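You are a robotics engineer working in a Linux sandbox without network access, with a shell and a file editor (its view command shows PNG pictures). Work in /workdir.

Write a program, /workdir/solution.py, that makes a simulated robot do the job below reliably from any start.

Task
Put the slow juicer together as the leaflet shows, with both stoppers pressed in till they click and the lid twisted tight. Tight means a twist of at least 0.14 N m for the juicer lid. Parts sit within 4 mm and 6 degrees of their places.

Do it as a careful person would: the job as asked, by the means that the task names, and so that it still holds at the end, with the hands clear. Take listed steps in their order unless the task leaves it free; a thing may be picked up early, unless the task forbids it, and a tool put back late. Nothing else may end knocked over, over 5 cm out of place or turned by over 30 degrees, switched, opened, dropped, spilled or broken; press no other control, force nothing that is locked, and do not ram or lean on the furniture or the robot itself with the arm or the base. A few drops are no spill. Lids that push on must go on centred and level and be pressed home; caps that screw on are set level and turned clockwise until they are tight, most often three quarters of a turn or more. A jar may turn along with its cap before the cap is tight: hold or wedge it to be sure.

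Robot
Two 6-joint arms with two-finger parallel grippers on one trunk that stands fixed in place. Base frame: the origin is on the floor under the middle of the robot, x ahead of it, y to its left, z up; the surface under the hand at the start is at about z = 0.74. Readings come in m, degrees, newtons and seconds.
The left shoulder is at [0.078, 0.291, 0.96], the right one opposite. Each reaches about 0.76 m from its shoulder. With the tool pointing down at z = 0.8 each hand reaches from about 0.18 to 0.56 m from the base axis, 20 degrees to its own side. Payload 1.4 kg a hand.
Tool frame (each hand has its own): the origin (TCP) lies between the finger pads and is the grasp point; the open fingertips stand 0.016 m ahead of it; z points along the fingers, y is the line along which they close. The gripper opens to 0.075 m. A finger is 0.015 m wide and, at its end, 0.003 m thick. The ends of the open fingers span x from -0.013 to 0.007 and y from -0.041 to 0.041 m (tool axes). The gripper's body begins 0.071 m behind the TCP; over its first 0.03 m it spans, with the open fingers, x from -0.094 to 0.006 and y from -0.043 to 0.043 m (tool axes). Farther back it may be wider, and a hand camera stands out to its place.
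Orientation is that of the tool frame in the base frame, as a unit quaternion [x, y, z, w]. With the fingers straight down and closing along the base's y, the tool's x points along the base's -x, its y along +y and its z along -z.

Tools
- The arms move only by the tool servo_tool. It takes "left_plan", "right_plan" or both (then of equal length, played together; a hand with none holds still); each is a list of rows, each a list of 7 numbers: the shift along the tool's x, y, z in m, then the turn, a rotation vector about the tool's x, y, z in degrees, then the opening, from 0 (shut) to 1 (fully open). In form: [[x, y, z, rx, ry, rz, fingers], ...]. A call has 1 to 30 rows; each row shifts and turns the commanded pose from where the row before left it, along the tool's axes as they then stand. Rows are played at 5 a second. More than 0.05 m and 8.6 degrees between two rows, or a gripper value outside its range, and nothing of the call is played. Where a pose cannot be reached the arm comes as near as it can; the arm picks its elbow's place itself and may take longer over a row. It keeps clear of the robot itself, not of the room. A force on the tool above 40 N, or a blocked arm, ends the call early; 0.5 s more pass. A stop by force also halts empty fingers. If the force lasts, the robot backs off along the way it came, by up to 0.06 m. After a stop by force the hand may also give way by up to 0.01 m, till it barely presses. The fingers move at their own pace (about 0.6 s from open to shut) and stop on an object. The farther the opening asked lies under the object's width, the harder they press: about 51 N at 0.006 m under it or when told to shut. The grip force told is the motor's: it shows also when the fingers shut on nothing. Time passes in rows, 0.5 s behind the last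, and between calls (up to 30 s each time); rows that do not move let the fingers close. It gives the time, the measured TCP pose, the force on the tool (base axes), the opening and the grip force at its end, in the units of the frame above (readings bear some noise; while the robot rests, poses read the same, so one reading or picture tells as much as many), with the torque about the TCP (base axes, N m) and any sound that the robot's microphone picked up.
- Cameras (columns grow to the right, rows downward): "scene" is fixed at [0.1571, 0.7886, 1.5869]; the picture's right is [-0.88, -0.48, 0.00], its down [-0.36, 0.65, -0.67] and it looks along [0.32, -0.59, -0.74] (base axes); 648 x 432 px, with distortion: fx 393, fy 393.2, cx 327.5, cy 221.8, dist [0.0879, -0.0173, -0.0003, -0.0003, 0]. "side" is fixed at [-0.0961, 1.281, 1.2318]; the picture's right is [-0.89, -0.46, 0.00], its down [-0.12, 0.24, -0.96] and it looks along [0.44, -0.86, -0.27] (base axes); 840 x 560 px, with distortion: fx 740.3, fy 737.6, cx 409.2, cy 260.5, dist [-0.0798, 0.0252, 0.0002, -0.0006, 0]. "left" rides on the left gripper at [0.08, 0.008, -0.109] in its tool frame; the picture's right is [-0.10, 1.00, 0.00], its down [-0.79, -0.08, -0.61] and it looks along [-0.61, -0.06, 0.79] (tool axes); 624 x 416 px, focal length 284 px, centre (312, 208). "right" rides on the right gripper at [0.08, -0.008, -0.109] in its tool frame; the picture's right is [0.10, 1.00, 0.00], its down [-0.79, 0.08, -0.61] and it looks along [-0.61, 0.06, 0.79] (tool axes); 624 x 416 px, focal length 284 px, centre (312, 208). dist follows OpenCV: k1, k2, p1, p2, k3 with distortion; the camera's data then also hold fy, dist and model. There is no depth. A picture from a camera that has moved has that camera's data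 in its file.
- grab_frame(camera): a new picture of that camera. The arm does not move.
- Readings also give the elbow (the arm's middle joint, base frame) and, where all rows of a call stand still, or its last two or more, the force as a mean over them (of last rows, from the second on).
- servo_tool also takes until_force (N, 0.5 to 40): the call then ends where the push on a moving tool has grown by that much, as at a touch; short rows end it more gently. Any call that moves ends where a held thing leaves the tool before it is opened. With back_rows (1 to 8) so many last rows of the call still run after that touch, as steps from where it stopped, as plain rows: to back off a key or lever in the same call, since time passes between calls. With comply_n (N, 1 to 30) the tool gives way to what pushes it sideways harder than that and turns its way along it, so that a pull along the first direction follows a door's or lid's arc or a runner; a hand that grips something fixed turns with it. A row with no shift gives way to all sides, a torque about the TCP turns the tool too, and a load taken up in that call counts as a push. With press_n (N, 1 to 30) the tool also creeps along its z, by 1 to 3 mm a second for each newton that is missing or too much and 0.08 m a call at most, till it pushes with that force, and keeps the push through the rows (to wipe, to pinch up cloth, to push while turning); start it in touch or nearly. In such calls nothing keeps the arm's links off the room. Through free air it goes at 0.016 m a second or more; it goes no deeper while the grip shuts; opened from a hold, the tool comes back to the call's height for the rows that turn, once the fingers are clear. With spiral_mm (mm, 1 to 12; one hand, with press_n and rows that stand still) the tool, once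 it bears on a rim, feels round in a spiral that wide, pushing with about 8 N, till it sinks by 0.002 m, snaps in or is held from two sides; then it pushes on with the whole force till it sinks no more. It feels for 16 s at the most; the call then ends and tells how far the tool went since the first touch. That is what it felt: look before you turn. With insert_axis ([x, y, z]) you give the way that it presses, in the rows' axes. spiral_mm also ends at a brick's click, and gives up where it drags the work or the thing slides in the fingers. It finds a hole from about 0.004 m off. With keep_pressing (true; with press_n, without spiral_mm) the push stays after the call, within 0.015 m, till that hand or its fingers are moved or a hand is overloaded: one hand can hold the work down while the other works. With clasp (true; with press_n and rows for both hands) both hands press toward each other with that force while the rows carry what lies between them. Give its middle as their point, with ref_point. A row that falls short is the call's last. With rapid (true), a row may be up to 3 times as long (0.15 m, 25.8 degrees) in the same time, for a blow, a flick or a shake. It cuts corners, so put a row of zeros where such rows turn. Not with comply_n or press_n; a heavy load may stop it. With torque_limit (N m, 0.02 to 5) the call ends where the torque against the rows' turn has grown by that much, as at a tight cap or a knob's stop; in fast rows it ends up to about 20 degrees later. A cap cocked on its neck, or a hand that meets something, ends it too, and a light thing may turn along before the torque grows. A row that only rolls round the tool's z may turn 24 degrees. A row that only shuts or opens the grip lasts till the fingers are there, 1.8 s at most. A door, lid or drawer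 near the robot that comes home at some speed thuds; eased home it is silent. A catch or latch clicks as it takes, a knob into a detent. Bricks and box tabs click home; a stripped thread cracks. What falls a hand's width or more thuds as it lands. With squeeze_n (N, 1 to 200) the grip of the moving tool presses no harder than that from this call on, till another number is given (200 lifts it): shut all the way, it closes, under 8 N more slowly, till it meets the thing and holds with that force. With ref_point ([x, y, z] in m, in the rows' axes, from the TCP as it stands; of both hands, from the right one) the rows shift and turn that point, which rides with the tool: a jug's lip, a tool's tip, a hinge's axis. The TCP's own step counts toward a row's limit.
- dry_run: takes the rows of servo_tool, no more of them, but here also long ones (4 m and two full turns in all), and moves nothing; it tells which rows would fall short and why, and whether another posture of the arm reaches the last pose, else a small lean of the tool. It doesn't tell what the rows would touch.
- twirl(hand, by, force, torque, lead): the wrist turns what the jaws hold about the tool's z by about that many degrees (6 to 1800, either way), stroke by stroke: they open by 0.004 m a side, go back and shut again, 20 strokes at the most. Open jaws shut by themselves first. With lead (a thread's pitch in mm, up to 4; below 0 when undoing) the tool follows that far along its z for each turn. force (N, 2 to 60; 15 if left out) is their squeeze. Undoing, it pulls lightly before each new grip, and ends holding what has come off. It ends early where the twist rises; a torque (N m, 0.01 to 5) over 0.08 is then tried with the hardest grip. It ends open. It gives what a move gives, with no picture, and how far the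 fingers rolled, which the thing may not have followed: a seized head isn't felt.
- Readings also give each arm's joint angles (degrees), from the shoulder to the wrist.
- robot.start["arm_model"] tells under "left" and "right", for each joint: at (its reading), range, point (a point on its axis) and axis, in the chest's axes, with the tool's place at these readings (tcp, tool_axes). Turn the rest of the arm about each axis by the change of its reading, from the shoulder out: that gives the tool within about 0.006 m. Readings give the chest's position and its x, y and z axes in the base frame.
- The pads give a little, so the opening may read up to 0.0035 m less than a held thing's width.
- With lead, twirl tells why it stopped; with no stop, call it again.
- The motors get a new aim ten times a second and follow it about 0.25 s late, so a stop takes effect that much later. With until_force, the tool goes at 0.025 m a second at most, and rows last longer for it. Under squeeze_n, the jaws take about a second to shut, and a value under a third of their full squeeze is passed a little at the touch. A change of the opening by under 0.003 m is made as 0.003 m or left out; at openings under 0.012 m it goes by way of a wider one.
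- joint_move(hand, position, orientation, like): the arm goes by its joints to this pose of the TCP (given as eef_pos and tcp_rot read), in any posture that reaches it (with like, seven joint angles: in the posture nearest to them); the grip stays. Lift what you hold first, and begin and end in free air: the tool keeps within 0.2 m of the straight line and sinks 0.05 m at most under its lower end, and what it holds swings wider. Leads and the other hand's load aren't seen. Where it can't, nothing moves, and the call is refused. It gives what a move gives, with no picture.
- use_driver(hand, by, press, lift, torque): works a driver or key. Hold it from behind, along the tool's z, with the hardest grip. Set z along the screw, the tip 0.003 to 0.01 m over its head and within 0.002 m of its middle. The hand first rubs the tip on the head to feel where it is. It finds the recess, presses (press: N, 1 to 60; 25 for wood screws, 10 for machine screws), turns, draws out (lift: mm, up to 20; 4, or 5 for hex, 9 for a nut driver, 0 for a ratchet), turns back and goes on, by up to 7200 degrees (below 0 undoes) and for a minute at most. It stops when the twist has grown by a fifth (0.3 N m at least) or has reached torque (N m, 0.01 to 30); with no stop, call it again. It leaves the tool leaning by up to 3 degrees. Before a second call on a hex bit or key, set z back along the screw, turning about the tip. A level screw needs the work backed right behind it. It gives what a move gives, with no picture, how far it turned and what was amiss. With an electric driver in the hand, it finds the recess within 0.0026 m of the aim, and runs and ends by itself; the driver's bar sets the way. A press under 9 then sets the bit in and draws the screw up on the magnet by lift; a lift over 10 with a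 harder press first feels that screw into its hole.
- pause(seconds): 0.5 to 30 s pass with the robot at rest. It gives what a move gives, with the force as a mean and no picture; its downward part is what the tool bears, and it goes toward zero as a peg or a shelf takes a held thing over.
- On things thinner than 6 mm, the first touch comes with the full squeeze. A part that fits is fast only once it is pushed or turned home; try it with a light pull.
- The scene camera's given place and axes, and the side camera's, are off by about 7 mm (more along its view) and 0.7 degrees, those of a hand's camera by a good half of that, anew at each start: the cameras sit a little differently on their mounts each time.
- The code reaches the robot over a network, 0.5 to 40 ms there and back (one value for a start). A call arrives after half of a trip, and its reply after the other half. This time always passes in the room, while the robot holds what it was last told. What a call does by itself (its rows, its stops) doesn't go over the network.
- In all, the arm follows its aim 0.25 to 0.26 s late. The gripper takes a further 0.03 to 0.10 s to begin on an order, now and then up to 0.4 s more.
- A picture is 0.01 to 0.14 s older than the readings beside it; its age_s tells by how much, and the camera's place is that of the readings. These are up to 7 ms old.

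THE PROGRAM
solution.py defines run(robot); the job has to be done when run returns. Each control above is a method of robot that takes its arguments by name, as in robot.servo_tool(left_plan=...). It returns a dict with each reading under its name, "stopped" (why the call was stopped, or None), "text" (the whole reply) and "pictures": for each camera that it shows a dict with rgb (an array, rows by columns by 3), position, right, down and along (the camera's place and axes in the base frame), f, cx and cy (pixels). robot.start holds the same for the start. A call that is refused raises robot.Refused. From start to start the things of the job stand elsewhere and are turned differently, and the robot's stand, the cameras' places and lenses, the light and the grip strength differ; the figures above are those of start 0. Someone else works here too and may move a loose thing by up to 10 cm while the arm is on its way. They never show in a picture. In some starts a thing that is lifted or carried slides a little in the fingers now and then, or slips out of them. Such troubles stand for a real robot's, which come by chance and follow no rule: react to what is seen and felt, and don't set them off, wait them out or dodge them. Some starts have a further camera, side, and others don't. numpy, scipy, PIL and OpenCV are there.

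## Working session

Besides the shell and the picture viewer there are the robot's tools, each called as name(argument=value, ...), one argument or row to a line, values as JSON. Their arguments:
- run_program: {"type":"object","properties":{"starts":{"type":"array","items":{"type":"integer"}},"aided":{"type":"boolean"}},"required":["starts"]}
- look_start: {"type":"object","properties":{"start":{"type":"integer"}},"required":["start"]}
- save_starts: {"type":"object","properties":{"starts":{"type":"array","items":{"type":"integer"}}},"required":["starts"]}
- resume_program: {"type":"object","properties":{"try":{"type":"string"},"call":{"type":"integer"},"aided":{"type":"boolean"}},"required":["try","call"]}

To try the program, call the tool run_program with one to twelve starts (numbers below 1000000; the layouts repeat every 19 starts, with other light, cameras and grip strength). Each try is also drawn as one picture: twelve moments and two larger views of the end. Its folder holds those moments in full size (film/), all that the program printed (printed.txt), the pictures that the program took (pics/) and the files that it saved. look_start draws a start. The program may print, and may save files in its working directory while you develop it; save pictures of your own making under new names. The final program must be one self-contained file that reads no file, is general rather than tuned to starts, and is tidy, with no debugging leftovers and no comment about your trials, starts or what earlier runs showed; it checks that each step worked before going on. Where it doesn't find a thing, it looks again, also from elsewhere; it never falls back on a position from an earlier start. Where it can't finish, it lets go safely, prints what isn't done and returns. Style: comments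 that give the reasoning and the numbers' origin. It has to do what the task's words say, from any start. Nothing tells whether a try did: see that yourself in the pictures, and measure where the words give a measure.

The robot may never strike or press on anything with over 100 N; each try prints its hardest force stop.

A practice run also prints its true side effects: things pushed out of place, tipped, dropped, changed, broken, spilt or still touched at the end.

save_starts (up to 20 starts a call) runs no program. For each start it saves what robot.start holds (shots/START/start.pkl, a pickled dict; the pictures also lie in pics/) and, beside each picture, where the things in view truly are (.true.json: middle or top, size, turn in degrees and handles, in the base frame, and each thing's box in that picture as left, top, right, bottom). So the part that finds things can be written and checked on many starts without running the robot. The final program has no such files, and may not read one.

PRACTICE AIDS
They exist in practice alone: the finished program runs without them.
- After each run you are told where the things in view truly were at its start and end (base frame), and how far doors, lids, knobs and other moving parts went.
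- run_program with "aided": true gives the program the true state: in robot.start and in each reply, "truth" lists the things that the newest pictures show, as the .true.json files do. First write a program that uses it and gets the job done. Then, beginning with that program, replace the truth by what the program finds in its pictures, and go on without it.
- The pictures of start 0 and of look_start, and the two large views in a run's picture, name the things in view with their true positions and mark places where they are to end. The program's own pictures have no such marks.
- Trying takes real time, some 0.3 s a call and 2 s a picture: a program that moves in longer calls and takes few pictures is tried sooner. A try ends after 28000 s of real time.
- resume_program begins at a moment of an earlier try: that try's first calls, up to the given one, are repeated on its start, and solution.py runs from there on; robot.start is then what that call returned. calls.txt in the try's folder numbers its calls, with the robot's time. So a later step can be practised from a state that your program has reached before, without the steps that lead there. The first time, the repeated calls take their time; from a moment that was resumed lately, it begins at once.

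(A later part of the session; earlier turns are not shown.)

```bash
cd /workdir; ls; ls src dev; wc -l src/*; cat src/a_math.py src/b_shapes.py
```

```text
dev
pics
runs
shots
solution.py
src
start0
tmp
truthlib.py
dev:
aid.py
build.py
cal1.py
cal2.py
cal3.py
cal4.py
cal5.py
cal6.py
calls.py
exp1.py
exp10.py
exp11.py
exp2.py
exp3.py
exp4.py
exp5.py
exp6.py
exp7.py
exp8.py
exp9.py
kin.py
pics.py
rec.py
replay.py
run6.py
run7.py
run8.py
shapes0.py
t1.py
t10.py
t11.py
t12.py
t13.py
t14.py
t15.py
t16.py
t17.py
t18.py
t19.py
t2.py
t20.py
t21.py
t22.py
t23.py
t3.py
t4.py
t5.py
t6.py
t7.py
t8.py
t9.py
trace.py
view.py
vis0.py

src:
a_math.py
b_shapes.py
c_arm.py
d_vision.py
e_world.py
e_xfind.py
f_hand.py
g_plan.py
h_look.py
i_job.py
  111 src/a_math.py
  256 src/b_shapes.py
  156 src/c_arm.py
  217 src/d_vision.py
  172 src/e_world.py
  130 src/e_xfind.py
  201 src/f_hand.py
  169 src/g_plan.py
  114 src/h_look.py
  270 src/i_job.py
 1796 total
"""Puts the slow juicer together in the leaflet's order."""
from collections import namedtuple
from contextlib import suppress
from functools import cached_property, lru_cache

import cv2
import numpy as np
from numpy.linalg import inv, norm
from scipy.sparse.csgraph import dijkstra
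from scipy.spatial import cKDTree
from scipy.spatial.distance import cdist
from scipy.spatial.transform import Rotation

MM = 0.001
DEG = np.pi / 180
TABLE = 0.74  # height of the table top, from the task
X, Y, Z = 0, 1, 2


class Trouble(Exception):
    """A step didn't come out as it should."""


class Lost(Trouble):
    """A part isn't where it is thought to be."""


class Dropped(Lost):
    """A part has left the fingers."""


class NoWay(Trouble):
    """An arm can't get somewhere; it hasn't moved."""


# ---------------------------------------------------------------------------
# Poses are 4 x 4 matrices. All helpers also take stacks of them.
# ---------------------------------------------------------------------------

def shift(x=0.0, y=0.0, z=0.0):
    offset = np.stack(np.broadcast_arrays(x, y, z), -1)
    pose = np.zeros(offset.shape[:-1] + (4, 4)) + np.eye(4)
    pose[..., :3, 3] = offset
    return pose


def turn(axis, angle):
    pose = np.zeros(np.shape(angle) + (4, 4)) + np.eye(4)
    i, j = (axis + 1) % 3, (axis + 2) % 3
    pose[..., i, i] = pose[..., j, j] = np.cos(angle)
    pose[..., j, i], pose[..., i, j] = np.sin(angle), -np.sin(angle)
    return pose


def frame(axes, origin):
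    pose = shift(*origin)
    pose[:3, :3] = Rotation.from_matrix(axes).as_matrix()
    return pose


def nudge(step):
    """The pose for six numbers: a shift and a rotation vector."""
    pose = shift(*np.moveaxis(step[..., :3], -1, 0))
    pose[..., :3, :3] = Rotation.from_rotvec(np.array(step[..., 3:])).as_matrix()
    return pose


def step_between(a, b):
    """The six numbers that lead from pose a to pose b, in a's axes."""
    pose = inv(a) @ b
    return np.concatenate([pose[..., :3, 3], Rotation.from_matrix(pose[..., :3, :3]).as_rotvec()], -1)


def between(a, b, shares):
    return a @ nudge(np.multiply.outer(shares, step_between(a, b)))


def apply(pose, points):
    moved = np.asarray(points) @ np.swapaxes(pose[..., :3, :3], -1, -2)
    return moved + (pose[..., :3, 3] if np.ndim(points) == 1 else pose[..., None, :3, 3])


def unit(v):
    return v / np.maximum(norm(v, axis=-1, keepdims=True), 1e-12)


def wrap(angle, period=2 * np.pi):
    return (angle + period / 2) % period - period / 2


def yaw_of(pose):
    return np.arctan2(pose[1, 0] - pose[0, 1], pose[0, 0] + pose[1, 1])


def lean_of(pose):
    return np.arccos(np.clip(pose[2, 2], -1, 1))


def footprint(points):
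    return cv2.convexHull(np.float32(points[:, :2]))


def spread(across, up, lean, yaw):
    """Standard deviations of a pose, given in mm and degrees."""
    return np.array([across * MM, across * MM, up * MM, lean * DEG, lean * DEG, yaw * DEG])


def tool_at(x, y, z, heading, tilt):
    """A tool pose with the fingers closing level, tilted from straight down toward the heading."""
    return shift(x, y, z) @ turn(Z, heading) @ turn(Y, np.pi - tilt)


# ---------------------------------------------------------------------------
# Shapes. They serve to predict edges in a picture and to keep clear of things.
# ---------------------------------------------------------------------------

# Brightness and two colour differences, so that a coloured edge stands out from a shadow's.
OPPONENT = np.array([[1 / 3, 1 / 3, 1 / 3], [0.7, -0.7, 0], [0.35, 0.35, -0.7]])
# The paints as the cameras show them (red, green, blue) where the table reads 0.5.
GREY, BLACK, RED, ORANGE, GREEN, WHITE, BROWN, MESH, STEEL, CLEAR = range(10)
PAINT = np.array([(.5, .5, .5), (.2, .2, .2), (.58, .14, .14), (.85, .5, .14), (.22, .55, .24),
                  (.82, .82, .79), (.42, .25, .14), (.42, .43, .45), (.4, .4, .4), (.5, .53, .52)]) @ OPPONENT.T


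class Shape:
    """Turned surfaces and boxes, given in mm from the middle of the thing's foot."""
    CELL = 0.5 * MM
    FAR = 0.08  # distances are worked out up to this far

    def __init__(self, lean=0, yaws=(0,), margin=0):
        self.cones, self.boxes, self.notches, self.fields = [], [], [], {}
        self.radius = self.height = 0.0
        self.stance = turn(X, -lean * DEG)  # how it stands on the table
        self.yaws = np.array(yaws) * DEG  # the turns at which it looks different
        self.margin = margin * MM  # how much farther the arms, but for their cameras, keep off it

    def lathe(self, paint, *profile, x=0, sharp=True):
        """Turns a line of (radius, height) points about an upright axis. Only sharp ones give edges."""
        points = np.array(profile) * MM
        self.cones += [(x * MM, *a, *b, paint, sharp) for a, b in zip(points, points[1:])]
        self.radius = max(self.radius, abs(x) * MM + points[:, 0].max())
        self.height = max(self.height, points[:, 1].max())
        return self

    def box(self, paint, *spans):
        corners = np.sort(np.transpose(spans), 0) * MM
        self.boxes.append((corners, paint))
        self.radius = max(self.radius, norm(abs(corners[:, :2]).max(0)))
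        self.height = max(self.height, corners[1, 2])
        return self

    def notch(self, *spans):
        self.notches.append(np.sort(np.transpose(spans), 0) * MM)
        return self

    def in_notch(self, points):
        inside = np.zeros(len(points), bool)
        for low, high in self.notches:
            inside |= np.all((points > low) & (points < high), -1)
        return inside

    def ball(self):
        return np.array([0, 0, self.height / 2]), np.hypot(self.radius, self.height / 2)

    @cached_property
    def skin(self):
        """Points about a centimetre apart on all turned surfaces and box edges."""
        points = [self.outline(np.array([1.0, 0, 0]), 0.01)[0]]
        for x, r0, z0, r1, z1, _, _ in self.cones:
            for r, z in np.linspace((r0, z0), (r1, z1), int(abs(z1 - z0) / 0.015) + 2)[1:-1]:
                angle = np.arange(0, 2 * np.pi, 0.012 / r)
                points.append(np.c_[x + r * np.cos(angle), r * np.sin(angle), np.full(len(angle), z)])
        return np.vstack(points)

    @cached_property
    def corners(self):
        bounds = np.array([self.skin.min(0) - self.margin, self.skin.max(0) + self.margin])
        return np.array([bounds[pick, range(3)] for pick in np.ndindex(2, 2, 2)])

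    @cached_property
    def falls(self):
        """Its other ways to lie on the table: on each side of its outline that has its middle over it."""
        profile = np.array([cone[1:5] for cone in self.cones if cone[0] == 0]).reshape(-1, 2)
        hull, middle, poses = footprint(np.r_[profile, profile * [-1, 1]])[:, 0], self.skin.mean(0), []
        for a, b in zip(hull, np.roll(hull, -1, 0)):
            along = unit(b - a)
            if a[0] > 0 and b[1] > 0 and -3 * MM < (middle[1:] - a) @ along < norm(b - a) + 3 * MM:
                pose = turn(X, -np.arctan2(along[1], along[0]))
                pose = shift(0, -apply(pose, middle)[Y], -apply(pose, (0, *a))[Z]) @ pose
                poses += [pose @ turn(Z, roll) for roll in (self.yaws[::2] if along[1] else [0])]
        return [pose for pose in poses if apply(pose, self.skin)[:, Z].min() > -2 * MM]

    def cast(self, eye, rays):
        """Depth, paint, upward share of the normal and face number of each ray's first opaque hit."""
        hits = np.tile([np.inf, GREY, 0, -1], (len(rays), 1))

        def take(depth, valid, paint, upward, face):
            i = np.flatnonzero(valid & (depth > 0) & (depth < hits[:, 0]))
            if self.notches:
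                i = i[~self.in_notch(eye + rays[i] * depth[i, None])]
            for column, value in enumerate((depth, paint, upward, face)):
                hits[i, column] = value[i] if np.ndim(value) else value

        dx, dy, dz = rays.T
        with np.errstate(all="ignore"):
            for face, (x, r0, z0, r1, z1, paint, _) in enumerate(self.cones):
                ex, ey = eye[0] - x, eye[1]
                if paint == CLEAR:
                    continue
                if z0 == z1:
                    t = (z0 - eye[2]) / dz
                    r = np.hypot(ex + t * dx, ey + t * dy)
                    take(t, (r - r0) * (r - r1) <= 0, paint, np.sign(eye[2] - z0), face)
                    continue
                slope = (r1 - r0) / (z1 - z0)
                r_eye, dr = r0 + slope * (eye[2] - z0), slope * dz
                a, b = dx * dx + dy * dy - dr * dr, ex * dx + ey * dy - r_eye * dr
                root = np.sqrt(b * b - a * (ex * ex + ey * ey - r_eye * r_eye))
                for sign in (-1, 1):
                    t = (sign * root - b) / a
                    z = eye[2] + t * dz
                    take(t, (z - z0) * (z - z1) <= 0, paint, sign * slope / np.hypot(1, slope), face)
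            for k, (corners, paint) in enumerate(self.boxes):
                t = (corners[:, None] - eye) / rays
                enter, axis = t.min(0).max(1), t.min(0).argmax(1)
                take(enter, enter < t.max(0).min(1), paint, -np.sign(dz) * (axis == Z), 100 + 3 * k + axis)
        return hits

    def outline(self, eye, spacing):
        """Points, tangents and paints along all rims, box edges and the sides as seen from the eye."""
        pieces, rims = [], {}

        def line(a, b, paint):
            n = int(np.ceil(norm(b - a) / spacing))
            points = a + np.outer((np.arange(n) + 0.5) / n, b - a)
            pieces.append(np.c_[points, np.tile([*unit(b - a), paint], (n, 1))])

        for x, r0, z0, r1, z1, paint, sharp in self.cones:
            if not sharp:
                continue
            rims.setdefault((x, r0, z0), paint)
            rims.setdefault((x, r1, z1), paint)
            if z0 != z1:
                cosine = (r0 + (r1 - r0) / (z1 - z0) * (eye[2] - z0)) / np.hypot(eye[0] - x, eye[1])
                for sign in (-1, 1) if abs(cosine) < 0.95 else ():
                    angle = np.arctan2(eye[1], eye[0] - x) + sign * np.arccos(cosine)
                    out = np.array([np.cos(angle), np.sin(angle), 0])
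                    line([x, 0, z0] + r0 * out, [x, 0, z1] + r1 * out, paint)
        for (x, r, z), paint in rims.items():
            angle = np.linspace(0, 2 * np.pi, int(np.ceil(2 * np.pi * r / spacing)), endpoint=False)
            c, s, one = np.cos(angle), np.sin(angle), np.ones_like(angle)
            pieces.append(np.c_[x + r * c, r * s, z * one, -s, c, 0 * one, paint * one])
        for corners, paint in self.boxes:
            for pick in np.ndindex(2, 2, 2):
                for axis in np.flatnonzero(np.array(pick) == 0):
                    start = corners[pick, range(3)]
                    line(start, np.where(np.arange(3) == axis, corners[1], start), paint)
        table = np.vstack(pieces)
        table = table[~self.in_notch(table[:, :3])]
        return table[:, :3], table[:, 3:6], table[:, 6].astype(int)

    def distance(self, points):
        """How far the points are from the surface; turned surfaces are looked up by radius and height."""
        if self.cones and not self.fields:
            size = ((np.array([self.height + 2 * self.FAR, self.radius + self.FAR])) / self.CELL).astype(int)
            for axis in {cone[0] for cone in self.cones}:
                drawing = np.ones(size, np.uint8)
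                for _, *ends, _, _ in (cone for cone in self.cones if cone[0] == axis):
                    cells = np.round((np.reshape(ends, (2, 2)) + [0, self.FAR]) / self.CELL).astype(int)
                    cv2.line(drawing, *map(tuple, cells.tolist()), 0)
                drawing = cv2.morphologyEx(drawing, cv2.MORPH_OPEN, np.ones((9, 9)))  # fills the walls
                self.fields[axis] = cv2.distanceTransform(drawing, cv2.DIST_L2, 5) * self.CELL
        nearest = np.full(len(points), self.FAR + self.margin)
        for axis, field in self.fields.items():
            row = np.clip((points[:, 2] + self.FAR) / self.CELL + 0.5, 0, field.shape[0] - 1)
            column = np.minimum(np.hypot(points[:, 0] - axis, points[:, 1]) / self.CELL + 0.5, field.shape[1] - 1)
            nearest = np.minimum(nearest, field[row.astype(int), column.astype(int)])
        for (low, high), _ in self.boxes:
            nearest = np.minimum(nearest, norm(points - np.clip(points, low, high), axis=1))
        return nearest


def make_shapes():
    """The parts' sizes, from fitting these very shapes to close pictures of them from all sides."""
    def cup(paint):
        return (Shape().lathe(paint, (25, 0), (28.35, 85), (25.3, 85))
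                .lathe(paint, (25.3, 85), (22.5, 3), (0, 3), sharp=False))

    # On base and bowl, -x is the pulp side with the wide spout and +x the juice side.
    base = (Shape(yaws=range(0, 180, 10)).box(BLACK, (-134, 134), (-68.8, 68.8), (0, 9.9))
            .lathe(RED, (59.7, 9.9), (59.7, 116.2))
            .lathe(BLACK, (59.7, 116.2), (59.7, 131.9), (55.5, 131.9), (55.5, 125), (6.9, 125))
            .lathe(STEEL, (6.9, 125), (6.9, 135.2), (5.2, 135.2), (5.2, 157), (0, 157)))
    bowl = (Shape(yaws=range(0, 180, 10)).lathe(CLEAR, (54, 0), (54, 58), (51.2, 58))
            .lathe(CLEAR, (51.2, 58), (51.2, 3), (9, 3), sharp=False))
    cage = (Shape(yaws=range(0, 180, 20)).lathe(WHITE, (49.3, 53), (49.3, 66), (45.3, 66), (45.3, 53), (49.3, 53))
            .lathe(WHITE, (49.4, 0), (49.4, 7.8), (44.3, 7.8), (44.3, 0)))
    for side, spout in ((-1, 16.7), (1, 11.6)):
        base.lathe(BLACK, (31.4, 9.9), (31.4, 15.9), (27.4, 15.9), (27.4, 9.9), x=98.6 * side)
        base.notch((40 * side, 70 * side), (-spout - 2.5, spout + 2.5), (125.3, 140))
        bowl.box(BLACK, (53 * side, 99.4 * side), (-spout, spout), (0, 18.9))
        bowl.lathe(BLACK, (11.9, 18.9), (11.9, 27.3), (8.1, 27.3), (8.1, 18.9), x=79.9 * side)
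        cage.box(WHITE, (45.2 * side, 48.3 * side), (-3.9, 3.9), (7.8, 53))
        cage.box(ORANGE, (-3.9, 3.9), (45.2 * side, 48.3 * side), (7.8, 53))
    return {
        "base": base, "bowl": bowl, "cage": cage, "pulp cup": cup(BLACK), "juice cup": cup(CLEAR),
        "sieve": (Shape().lathe(MESH, (18.3, 0), (20.6, 13.8))
                  .lathe(GREEN, (20.6, 13.8), (28.8, 13.8), (28.8, 25), (25.2, 25), (20.5, 13.9))
                  .lathe(MESH, (20.5, 13.9), (17.3, 1), (0, 1), sharp=False)),
        "seal": Shape().lathe(ORANGE, (13.9, 0), (13.9, 7.6), (7.7, 7.6), (7.7, 0)),
        "screen": (Shape().lathe(BLACK, (29.4, 0), (29.4, 5)).lathe(MESH, (29.4, 5), (42.9, 63.9))
                   .lathe(BLACK, (42.9, 63.9), (43, 78), (39.3, 78))
                   .lathe(BLACK, (39.3, 78), (39.3, 63.9), (27.4, 5), (16, 5), sharp=False)),
        "auger": (Shape().lathe(BROWN, (20.8, 0), (20.8, 5))
                  .lathe(BROWN, (20.8, 5), (29, 45), (27, 54), (8.8, 68), sharp=False)
                  .lathe(BROWN, (8.8, 68), (8.8, 86), (7, 88), (0, 88))),
        "stopper": Shape().lathe(ORANGE, (7, 0), (7, 6.3), (11.7, 6.3), (11.7, 18.3), (10.6, 20), (0, 20)),
        "lid": (Shape().lathe(BLACK, (58, 0), (58, 12.7), (54.1, 12.7), (54.1, 0))
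                .lathe(CLEAR, (50.7, 12.7), (50.7, 39.7), (21.2, 57.8), (21.2, 105), (18, 105))),
        "hopper": (Shape().lathe(RED, (25, 0), (25, 15.4), (42.3, 33.3), (42.3, 44), (38.6, 44))
                   .lathe(RED, (38.6, 44), (38.6, 35), (19, 15.4), (19, 0), sharp=False)),
        "pusher": Shape().lathe(BLACK, (16.6, 0), (16.6, 52), (21.9, 52), (21.9, 55.5), (11.8, 55.5),
                                (11.8, 91.2), (8.9, 96), (0, 96)),
        # The leaflet leans back and faces the robot. Its black panel tells it from the walls.
        "leaflet": (Shape(lean=30, yaws=range(-130, -49, 5)).box(WHITE, (-210, 210), (0, 4), (4, 306))
                    .box(BLACK, (87, 195), (-0.5, 0), (23, 80)).box(RED, (123, 159), (-1, 0), (34, 70))
                    .box(BLACK, (-5, 42), (-0.5, 0), (24, 62)).box(RED, (-176, -146), (-0.5, 0), (48, 70))),
        # The robot's own slab and mast, measured in the room cameras' pictures, from table height.
        # The arm's own guard halts it about 2 cm before them.
        "stand": (Shape(margin=20).box(BLACK, (-85, 155), (-435, 435), (58, 130))
                  .box(BLACK, (-85, -15), (-35, 35), (130, 900))),
    }


SHAPES = make_shapes()


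# A way to hold a part, in mm: the width between the pads, the height of the fingertips' lowest point, the radius of
# the wall that is pinched (0: across the whole part) and how far the pads go past the part's middle.
Hold = namedtuple("Hold", "width lowest wall past", defaults=(0, 0))
CUP_HOLDS = [Hold(56.5, 63), Hold(3, 70, wall=26.8), Hold(56.5, 70, past=-4)]  # the last is for the end of the reach
SIEVE_HOLDS = [Hold(57.6, 15), Hold(57.6, 15.5, past=-4)]
BOWL_HOLDS = [Hold(3, 39, wall=52.6), Hold(3, 44, wall=52.6, past=-4), Hold(3, 48, wall=52.6, past=-4)]
SEAL_HOLDS = [Hold(24.5, 1, past=1), Hold(24.5, 2.5, past=2)]  # the second is for reaching over the bowl's rim
STOPPER_HOLDS = [Hold(23.4, 8.5), Hold(23.4, 10.5, past=4)]  # the second is for reaching over the bowl

# One step of the leaflet, in mm. The part ends on a support, at (x, z) in that one's axes. On its way down it has
# to be over everything at "over" and centred at "entry" above that seat; at "rest" it stops unless it is pushed or
# turned. Its turn on the seat counts up to "period" degrees. The squeeze is in N; the best hold comes first.
Step = namedtuple("Step", "support x z over entry rest period squeeze holds")
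STEPS = {
    "pulp cup": Step("base", -98.6, 12, 4, 4, 0, 10, 20, CUP_HOLDS),
    "juice cup": Step("base", 98.6, 12, 4, 4, 0, 10, 20, CUP_HOLDS),
    "sieve": Step("juice cup", 0, 71.2, 14, 14, 0, 10, 20, SIEVE_HOLDS),
    "bowl": Step("base", 0, 125, 32, 32, 0, 360, 40, BOWL_HOLDS),
    "seal": Step("base", 0, 129, 55, 29, 23, 10, 3, SEAL_HOLDS),  # more squeeze would press it oval
    "cage": Step("bowl", 0, 4, 55, 55, 0, 180, 30, [Hold(4, 56.5, wall=47.3)]),
    "screen": Step("bowl", 0, 4, 66, 29, 0, 10, 30, [Hold(3.7, 67.5, wall=41.1)]),
    "auger": Step("base", 0, 137, 70, 21, 15, 10, 40, [Hold(17.6, 71)]),
    "pulp stopper": Step("bowl", -79.9, 21.3, 6.3, 6.3, 1, 10, 40, STOPPER_HOLDS),
    "juice stopper": Step("bowl", 79.9, 21.3, 6.3, 6.3, 1, 10, 40, STOPPER_HOLDS),
    "lid": Step("bowl", 0, 50, 50, 20, 4, 10, 30, [Hold(42.4, 78)]),
    "hopper": Step("lid", 0, 90, 15, 15, 0, 10, 30, [Hold(3.7, 34.5, wall=40.4)]),
    "pusher": Step("hopper", 0, -34, 78, 49, 0, 10, 30, [Hold(23.6, 76)]),
}
TWISTED = ("auger", "lid")
STICKING = ("seal", "lid")  # half way home, these can't simply be lifted off again
```

```bash
cd /workdir; cat src/c_arm.py src/d_vision.py
```

```text
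# ---------------------------------------------------------------------------
# The arms: geometry, and the errors that lie between their readings and the truth.
# ---------------------------------------------------------------------------

# Lengths and joint ranges are those of robot.start["arm_model"], the ranges less about 3 degrees.
UPPER_ARM, FOREARM, FOREARM_SET, WRIST = 0.264, 0.245, 0.06, 0.074
TOOL = shift(0.0437, 0, 0.1664)
JOINT_LOW = np.array([-145, -85, 15, -86, 5, -115]) * DEG
JOINT_HIGH = np.array([170, 115, 172, 86, 175, 115]) * DEG
STIFFNESS = np.array([400, 400, 350, 18, 20, 15])  # N m per radian, from leaning on the table
FULL_GAP = 0.075

# A finger in slices, in mm and tool axes, as measured in the hand's own picture:
# z, lowest x, highest x, and its thickness at those two.
FINGER = np.array([(16.5, -6, 5.5, 2.4, 2.4), (1.5, -19, 6, 3, 5.2), (-11, -31, 6, 3, 7.4), (-38, -57, 6, 4, 19),
                   (-46, -68, 7, 6, 22.5), (-56, -94, 7.7, 22.7, 22.7), (-66, -94, 7.7, 22.7, 22.7)]) * MM
# Its outline in that picture (x, distance from the pad's face, z), for finding the camera's mount.
FINGER_OUTLINE = np.array([(-55.8, 3, -37.5), (-24.4, 0.5, -4.3), (-6.1, 0.1, 16.1), (5, 0.2, 16.7), (6, 2.4, 15.9),
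                           (5.8, 5.2, 1.5), (6, 7.4, -11.3), (5.5, 22.1, -45.4), (7.7, 22.7, -54)]) * MM
CARRIAGE = np.array([(x, y, z) for x in (-94, 7) for y in (-52, 52) for z in (-101, -66)]) * MM


def finger_slices(gap, levels=FINGER[:, 0]):
    """Corners of the fingers' slices: (finger, slice, corner, xyz)."""
    x0, x1, t0, t1 = (np.interp(-levels, -FINGER[:, 0], column) for column in FINGER.T[1:])
    one = np.array([(x0, 0 * t0, levels), (x1, 0 * t1, levels), (x1, t1, levels), (x0, t0, levels)])
    one = one.transpose(2, 0, 1) + [0, gap / 2, 0]
    return np.array([one, one * [1, -1, 1]])


@lru_cache
def hand_balls(gap):
    """The hand as balls (x, y, z, radius) in tool axes. The fingers are points, too close for a wall to pass."""
    balls = [(*corner, 0) for corner in finger_slices(gap, np.arange(16.5, -60, -3) * MM).reshape(-1, 3)]
    for finger in finger_slices(gap, np.array([16.5, 9, 1.5, -8, -20, -34, -50, -65]) * MM):
        for corners in finger:
            spacing = 0.006 + 0.14 * (FINGER[0, 0] - corners[0, 2])
            for a, b in zip(corners, np.roll(corners, -1, 0)):
                n = int(np.ceil(norm(b - a) / spacing))
                balls += [(*(a + (b - a) * i / n), 0) for i in range(1, n)]
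    balls += [(x, y, -0.083, 0.018) for x in (-0.08, -0.056, -0.032, -0.008) for y in np.linspace(-0.036, 0.036, 4)]
    balls += [(-0.0437, 0, z, 0.031) for z in (-0.11, -0.135, -0.16, -0.18)]  # the gripper's motor
    balls += [(x, 0, -0.128, 0.009) for x in np.arange(-0.005, 0.075, 0.012)]  # the camera's boom
    return np.array(balls + [(0.089, 0, -0.121, 0.021)])  # the camera


# Balls on the links: link number, place in that link's axes, radius.
LINK_BALLS = np.array([(0, 0, 0, -0.06, 0.045), (1, 0, 0, 0, 0.05), (2, 0, 0, 0, 0.05), (3, 0, 0, 0, 0.04)]
                      + [(1, 0, 0, z, 0.038) for z in (0.055, 0.105, 0.16, 0.21)]
                      + [(2, -FOREARM_SET, 0, z, 0.036) for z in (0.03, 0.075, 0.12, 0.16, 0.2)]
                      + [(3, -0.047, 0, WRIST, 0.037), (3, -0.03, 0, 0.03, 0.03)])


class Arm:
    """One arm. Its share of the world's state vector holds the errors of its readings."""
    # Joint offsets, pose of the foot, sag per N m, camera mount, and what is left at any one posture.
    OFFSET, FOOT, SAG, MOUNT, LOCAL = slice(0, 6), slice(6, 12), slice(12, 18), slice(18, 24), slice(24, 30)
    # Their means and spreads, from comparing readings with pictures of known things.
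    MEAN = np.r_[np.zeros(10), -0.7 * DEG, 0, np.array([0, 0.03, 0.07, 0.3, 0.5, 0]) * DEG, np.zeros(12)]
    SPREAD = np.r_[np.array([0.6, 0.7, 0.8, 2.2, 1.5, 3.2]) * DEG, spread(7, 7, 0.5, 0.3),
                   np.array([0.01, 0.04, 0.08, 0.2, 0.3, 0.01]) * DEG, spread(3, 5, 0.3, 0.3),
                   spread(0.6, 0.6, 0.2, 0.2)]

    def __init__(self, world, name):
        self.world, self.name = world, name
        self.side = 1 if name == "left" else -1
        self.shoulder = np.array([0.06, 0.3 * self.side, 0.96])
        self.state = world.enlarge(self.MEAN, self.SPREAD)
        right = unit(np.array([-0.097 * self.side, 0.995, 0]))
        along = unit(np.array([-0.608, -0.0592 * self.side, 0.7915]))
        self.mount = frame(np.c_[right, np.cross(along, right), along], (0.08, 0.0075 * self.side, -0.109))
        self.read(world.robot.start)
        self.aim, self.opening = self.reading, FULL_GAP
        self.q_seen = self.q
        self.load, self.trim = None, np.zeros(3)

    def read(self, reply):
        axes = Rotation.from_quat(reply[self.name + "_tcp_rot"]).as_matrix()
        self.reading = frame(axes, reply[self.name + "_eef_pos"])
        self.q = self.solve(self.reading)[0]
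        self.gap = reply[self.name + "_finger_gap"]
        self.force, self.torque = np.array(reply[self.name + "_wrist_force"]), np.array(reply[self.name + "_ft_torque"])

    def links(self, q):
        """Frames of the six links and the tool, by the arm's drawing."""
        q, side = np.moveaxis(q, -1, 0), self.side
        frames = [shift(*self.shoulder) @ turn(Z, -side * q[0])]
        for link in (shift(0.02) @ turn(Y, q[1]), shift(z=UPPER_ARM) @ turn(Y, q[2]),
                     shift(-FOREARM_SET, 0, FOREARM) @ turn(Y, q[3]),
                     shift(z=WRIST) @ turn(X, side * (np.pi / 2 - q[4])), turn(Z, -side * q[5]), TOOL):
            frames.append(frames[-1] @ link)
        return frames

    def solve(self, tool):
        """Joint angles for a tool pose, elbow up and bent by 6 degrees at least, and the reach that is to spare."""
        wrist = tool @ inv(TOOL)
        x, y, z = np.moveaxis(wrist[..., :3, 3] - self.shoulder, -1, 0)
        bearing = np.arctan2(y, x)
        axes = turn(Z, -bearing) @ wrist
        pitch = wrap(np.arctan2(axes[..., 0, 2], axes[..., 2, 2]) - 0.75 * np.pi) + 0.75 * np.pi
        out, up = np.hypot(x, y) - 0.02 - WRIST * np.sin(pitch), z - WRIST * np.cos(pitch)
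        forearm = np.hypot(FOREARM, FOREARM_SET)
        cosine = (out ** 2 + up ** 2 - UPPER_ARM ** 2 - forearm ** 2) / (2 * UPPER_ARM * forearm)
        bend = np.arccos(np.clip(cosine, -1, np.cos(6 * DEG)))
        lift = np.arctan2(out, up) - np.arctan2(forearm * np.sin(bend), UPPER_ARM + forearm * np.cos(bend))
        elbow = bend + np.arctan2(FOREARM_SET, FOREARM)
        swivel = np.pi / 2 + self.side * np.arcsin(np.clip(axes[..., 1, 2], -1, 1))
        roll = -self.side * np.arctan2(axes[..., 1, 0], axes[..., 1, 1])
        q = np.stack([-self.side * bearing, lift, elbow, pitch - lift - elbow, swivel, roll], -1)
        return q, UPPER_ARM + forearm - np.hypot(out, up)

    def joint_error(self, q, errors):
        """The joints' offsets, and their sag under the links' weight (kg and places fitted to pictures)."""
        frames, torque = self.links(q), np.zeros(np.shape(q))
        for link, mass, place in ((1, 1.4, (0, 0, 0.13)), (2, 0.98, (-0.05, 0, 0.12)),
                                  (3, 0.47, (0, 0, 0.06)), (5, 1.0, (0.01, 0, 0.07))):
            for joint in range(1, min(link, 4) + 1):
                axis = frames[joint][..., :3, Y] if joint < 4 else -self.side * frames[joint][..., :3, X]
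                lever = apply(frames[link], place) - frames[joint][..., :3, 3]
                torque[..., joint] += 9.81 * mass * np.cross(lever, axis)[..., Z]
        return errors[..., self.OFFSET] + errors[..., self.SAG] * torque

    def foot(self, errors):
        return shift(*self.shoulder) @ nudge(errors[..., self.FOOT]) @ shift(*-self.shoulder)

    def true_links(self, q, state=None):
        errors = (self.world.state if state is None else state)[..., self.state]
        frames = self.foot(errors) @ np.array(self.links(q + self.joint_error(q, errors)))
        frames[-1] = frames[-1] @ nudge(errors[..., self.LOCAL])
        return frames

    def pose(self, state=None):
        """Where the tool truly is."""
        return self.true_links(self.q, state)[-1]

    def joints_for(self, tool):
        """The joint readings at which the tool truly has this pose, and their room to the limits.

        Each 1.5 mm of spare reach after the first count like a degree of room."""
        errors = self.world.state[self.state]
        q, spare = self.solve(inv(self.foot(errors)) @ tool @ inv(nudge(errors[self.LOCAL])))
        q = q - self.joint_error(q, errors)
        return q, np.minimum(np.minimum(q - JOINT_LOW, JOINT_HIGH - q).min(-1), (spare / (1.5 * MM) - 1) * DEG)

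    def link_balls(self, frames):
        places = [apply(frames[int(ball[0])], ball[1:4]) for ball in LINK_BALLS]
        return np.stack(places, -2), LINK_BALLS[:, 4]

    def balls(self, q):
        """The whole arm, coarsely, at these joint readings."""
        frames, hand = self.true_links(q), hand_balls(round(self.gap, 3))
        hand = np.vstack([hand[hand[:, 3] > 0], [(-0.03, 0, -0.04, 0.055), (0, 0, 0, 0.012 + self.gap / 2)]])
        places, radii = self.link_balls(frames)
        return np.vstack([places, apply(frames[-1], hand[:, :3])]), np.r_[radii, hand[:, 3]]


# ---------------------------------------------------------------------------
# Pictures, and fitting a shape's edges to them.
# ---------------------------------------------------------------------------

class View:
    """A picture without distortion, in opponent colours, with the robot masked out."""

    def __init__(self, picture):
        rgb, self.f = picture["rgb"], picture["f"]
        if "dist" in picture:
            lens, ideal = (np.array([[self.f, 0, picture["cx"]], [0, fy, picture["cy"]], [0, 0, 1]])
                           for fy in (picture["fy"], self.f))
            rgb = cv2.undistort(rgb, lens, np.array(picture["dist"]), None, ideal)
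        self.centre = np.array([picture["cx"], picture["cy"]]) - 0.5  # pixel centres are whole numbers here
        self.given = frame(np.c_[picture["right"], picture["down"], picture["along"]], picture["position"])
        # Table, walls and floor are grey and fill the brighter half: they set white balance and exposure.
        sample = rgb[::4, ::4].reshape(-1, 3).astype(float)
        grey = np.median(sample[sample.sum(1) > np.percentile(sample.sum(1), 45)], 0)
        self.colour = cv2.transform((rgb * (0.55 / grey)).astype(np.float32), OPPONENT)
        self.covered = (rgb.max(2) == 0).astype(np.uint8) if "dist" in picture else np.zeros(rgb.shape[:2], np.uint8)
        self.own_hand = np.zeros_like(self.covered)
        self.to_tool = np.eye(4)

    def pixels(self, points):
        return points[..., :2] / np.maximum(points[..., 2:], 1e-3) * self.f + self.centre

    def at(self, image, pixels, outside=0):
        grid = pixels.astype(np.float32).reshape(len(pixels), -1, 2)
        values = cv2.remap(image, grid, None, cv2.INTER_LINEAR, borderValue=outside)
        return values.reshape(pixels.shape[:-1] + image.shape[2:])

    def cover_balls(self, places, radii):
        for place, radius in zip(places, radii):
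            if place[2] > 1.5 * radius:
                size = radius * self.f * norm(place) / place[2] ** 2 + 3
                cv2.circle(self.covered, tuple(self.pixels(place).astype(int).tolist()), int(size), 1, -1)

    def cover_hand(self, mount, gap):
        """Draws the camera's own hand. All of it lies at x below 8 mm in tool axes."""
        self.to_tool = mount
        pieces = [finger[i:i + 2].reshape(-1, 3) for finger in finger_slices(gap) for i in range(len(FINGER) - 1)]
        for corners in pieces + [CARRIAGE]:
            hull = cv2.convexHull(np.round(self.pixels(apply(inv(mount), corners))).astype(np.int32))
            cv2.fillConvexPoly(self.own_hand, hull, 1)
        self.near_hand = cv2.dilate(self.own_hand, np.ones((9, 9), np.uint8))

    def shows(self, points):
        """Whether points in camera axes are in the picture and not behind the robot."""
        pixels = self.pixels(points)
        inside = np.all((pixels > 3) & (pixels < np.array(self.covered.shape[::-1]) - 4), -1) & (points[:, 2] > 0.03)
        u, v = np.round(pixels[inside]).astype(int).T
        hidden = self.covered[v, u] > 0
        if self.own_hand.any():
            hidden |= (self.near_hand[v, u] > 0) & (apply(self.to_tool, points[inside])[:, X] < 8 * MM)
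        inside[inside] = ~hidden
        return inside

    @lru_cache(maxsize=6)
    def slope(self, blur):
        """The picture's gradient to the right and downward."""
        smooth = cv2.GaussianBlur(self.colour, (0, 0), blur)
        return [cv2.Sobel(smooth, -1, i, 1 - i, scale=blur / 8) for i in (1, 0)]


def cast_scene(scene, rays):
    """Like Shape.cast, for (shape, pose in camera axes) pairs; the last column tells which was hit."""
    hits = np.tile([np.inf, GREY, 0, -1, -1], (len(rays), 1))
    for k, (shape, pose) in enumerate(scene):
        middle, radius = shape.ball()
        middle = apply(pose, middle)
        i = np.flatnonzero(middle @ middle - (rays @ middle) ** 2 < radius ** 2)
        if len(i):
            own = shape.cast(inv(pose)[:3, 3], rays[i] @ pose[:3, :3])
            nearer = own[:, 0] < hits[i, 0]
            hits[i[nearer], :4], hits[i[nearer], 4] = own[nearer], k
    return hits


class Edges:
    """Points on a thing's edges, with the direction and the colour step that the picture should show."""

    def __init__(self, view, pose, points, tangents, steps, weights):
        self.view, self.pose, self.points, self.steps, self.weights = view, pose, points, steps, weights
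        seen = apply(pose, points)
        self.pixels = view.pixels(seen)
        along = unit(view.pixels(apply(pose, points + 1e-4 * tangents)) - self.pixels)
        self.normals = np.c_[-along[:, 1], along[:, 0]]
        # How far each point moves across its edge, in pixels, for a step of the thing in its own axes.
        rate = np.c_[self.normals, -(self.normals * seen[:, :2]).sum(1) / seen[:, 2]] * view.f / seen[:, 2:]
        rate = rate @ pose[:3, :3]
        self.rates = np.c_[rate, np.cross(points, rate)]
        size = norm(steps, axis=1)
        self.clear = size == 0  # an edge of clear plastic may be lighter or darker than what is behind it
        self.needed = np.clip(0.25 * size, 0.02, 0.08)

    @classmethod
    def of_shape(cls, view, shape, pose, others, spacing, any_colour):
        eye = inv(pose)[:3, 3]
        points, tangents, paints = shape.outline(eye, spacing * max(norm(eye - shape.ball()[0]), 0.1) / view.f)
        keep = view.shows(apply(pose, points))
        points, tangents, clear = points[keep], tangents[keep], paints[keep] == CLEAR
        seen = apply(pose, points)
        depth = norm(seen, axis=1)
        across = np.cross(seen / depth[:, None], tangents @ pose[:3, :3].T)
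        # A ray just to each side of a point tells whether it is in sight, and which paints meet there.
        offset = unit(across) * (0.8 * depth / view.f)[:, None]
        a, b = np.split(cast_scene([(shape, pose)] + others, unit(np.vstack([seen + offset, seen - offset]))), 2)
        near, far = np.minimum(a[:, 0], b[:, 0]), np.maximum(a[:, 0], b[:, 0])
        own = np.where(a[:, 0] < b[:, 0], a[:, 4], b[:, 4]) == 0
        divides = np.any(a[:, 3:] != b[:, 3:], 1) | (far > near + 4 * MM)
        keep = np.where(clear, near > depth - 3 * MM, own & divides & (abs(near - depth) < 15 * MM))
        keep &= (far > depth - 3 * MM) & (norm(across, axis=1) > 0.3)
        keep &= (near > depth - 5 * MM) | (abs(tangents[:, Z]) > 0.1)
        if len(points):
            before_hand = view.at(view.own_hand, view.pixels(seen)) > 0
            for hit in a, b:
                hit[before_hand & (hit[:, 0] > depth + 0.03), 1:3] = BLACK, 0
        # The light comes from above. Where colours differ, brightness counts for less, as it varies more.
        lit = [PAINT[hit[:, 1].astype(int)] * np.where(hit[:, 1] == GREY, 1, 0.8 + 0.3 * hit[:, 2])[:, None]
               for hit in (a, b)]
        steps = lit[0] - lit[1]
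        steps[:, 0] *= np.where(norm(steps[:, 1:], axis=1) > 0.1, 0.4, 1)
        steps[clear] = 0
        keep &= clear | (norm(steps, axis=1) > 0.02)
        weights = np.where(clear | (a[:, 1] == b[:, 1]), 0.3, 1)
        return cls(view, pose, points[keep], tangents[keep], steps[keep] * (not any_colour), weights[keep])

    @classmethod
    def of_fingers(cls, view, pose, gap):
        shares = (np.arange(5)[:, None, None] + 0.5) / 5
        tangents = np.diff(FINGER_OUTLINE, axis=0)
        points = (FINGER_OUTLINE[:-1] + shares * tangents + [0, gap / 2, 0]).reshape(-1, 3)
        tangents = np.tile(unit(tangents), (5, 1))
        points, tangents = np.vstack([points, points * [1, -1, 1]]), np.vstack([tangents, tangents * [-1, 1, -1]])
        return cls(view, pose, points, tangents, np.tile([-0.3, 0, 0], (len(points), 1)), np.ones(len(points)))

    def agreement(self, change):
        """How much a colour change, of shape (points, any, 3), is like the expected step."""
        return np.where(self.clear[:, None], norm(change, axis=2), np.einsum("ntc,nc->nt", change, unit(self.steps)))

    def scores(self, poses, blur):
        """How well the edges fall on the picture's at each of these poses."""
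        pixels = self.view.pixels(apply(poses, self.points)).swapaxes(0, 1)
        right, down = (self.view.at(slope, pixels) for slope in self.view.slope(blur))
        change = right * self.normals[:, 0, None, None] + down * self.normals[:, 1, None, None]
        strength = self.agreement(change) / (0.7 * self.needed[:, None])
        return self.weights @ (strength / (1 + abs(strength))) / self.weights.sum()

    def probe(self, reach):
        """Finds the picture's edges along each normal: their offsets, and strengths from 0 to 1."""
        t = np.arange(-reach - 1.5, reach + 1.6, 0.5)
        line = self.pixels[:, None] + self.normals[:, None] * t[:, None]
        along = self.normals[:, None, ::-1] * [-1, 1]
        profile = sum(self.view.at(self.view.colour, line + k * along) for k in (-1.3, 0, 1.3)) / 3
        change = profile[:, 4:] - profile[:, :-4]
        step = self.agreement((change[:, :-2] + 2 * change[:, 1:-1] + change[:, 2:]) / 4) / self.needed[:, None]
        a, b, c = step[:, :-2], step[:, 1:-1], step[:, 2:]
        peak = (b > a) & (b >= c) & (b > 0.3)
        self.offsets = t[4:-4] + 0.25 * (a - c) / np.where(peak, a - 2 * b + c, -1)
        self.strengths = np.where(peak, b * b / (1 + b * b), 0)

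    def match(self, step, sigma):
        """For the thing moved by a step: the offset of the likeliest edge at each point, and its credit."""
        credit = self.strengths * np.exp(-0.5 * ((self.offsets - (self.rates @ step)[:, None]) / sigma) ** 2)
        best = np.arange(len(credit)), credit.argmax(1)
        return self.offsets[best], credit[best]


class Fit:
    """A thing's pose in camera axes, fitted to one picture, starting from a pose with a covariance."""
    FEWEST = 12  # edge points

    def __init__(self, edges_at, pose, covariance):
        self.pose, self.quality, self.support = pose, 0.0, 0.0
        edges = edges_at(pose, 6)
        self.in_sight = len(edges.points) >= self.FEWEST
        if not self.in_sight:
            return
        self.search(edges, covariance)
        prior = inv(covariance)
        for sigma in 2.5, 1.5, 1.0:
            edges = edges_at(self.pose, 4)
            if len(edges.points) < self.FEWEST:
                return
            edges.probe(int(2 * sigma) + 1)
            back, step = step_between(self.pose, pose), np.zeros(6)
            for _ in range(3):
                offsets, credit = edges.match(step, sigma)
                # Neighbouring points err alike, so each counts as good to about 1.5 pixels only.
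                weighted = edges.rates.T * credit * edges.weights / 2
                information, pull = weighted @ edges.rates, weighted @ offsets
                step = np.linalg.solve(information + prior, pull + prior @ back)
            self.pose = self.pose @ nudge(step)
        self.edges, self.credit = edges, edges.match(step, 1.0)[1]
        self.support = edges.weights.sum()
        self.quality = self.credit @ edges.weights / self.support
        # What the picture alone says, as a step from the fitted pose, with the shapes' own errors added.
        self.noise = inv(information + np.diag(spread(100, 100, 60, 60) ** -2))
        self.step = self.noise @ (pull - information @ step)
        sight = 0.004 * (inv(self.pose)[:3, 3])
        self.noise += np.diag(spread(0.3, 0.3, 0.4, 0.4) ** 2)
        self.noise[:3, :3] += np.outer(sight, sight)

    def search(self, edges, covariance):
        """Where the edges may be several pixels off, tries random poses and closes in on the best."""
        random, origin, best = np.random.default_rng(0), self.pose, np.zeros(6)
        root = np.linalg.cholesky(covariance)
        doubt, scale = np.sqrt(np.mean(np.sum((edges.rates @ root) ** 2, 1))), 1.0
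        while doubt * scale > 1.5:
            steps = best + scale * random.normal(size=(800 if scale == 1 else 300, 6)) @ root.T
            steps[0] = best
            scores = edges.scores(origin @ nudge(steps), 4 if doubt * scale > 12 else 2 if doubt * scale > 4 else 1.3)
            best = steps[np.argmax(scores - 0.004 * np.sum((steps @ inv(root).T) ** 2, 1))]
            scale *= 0.55
        self.pose = origin @ nudge(best)
```

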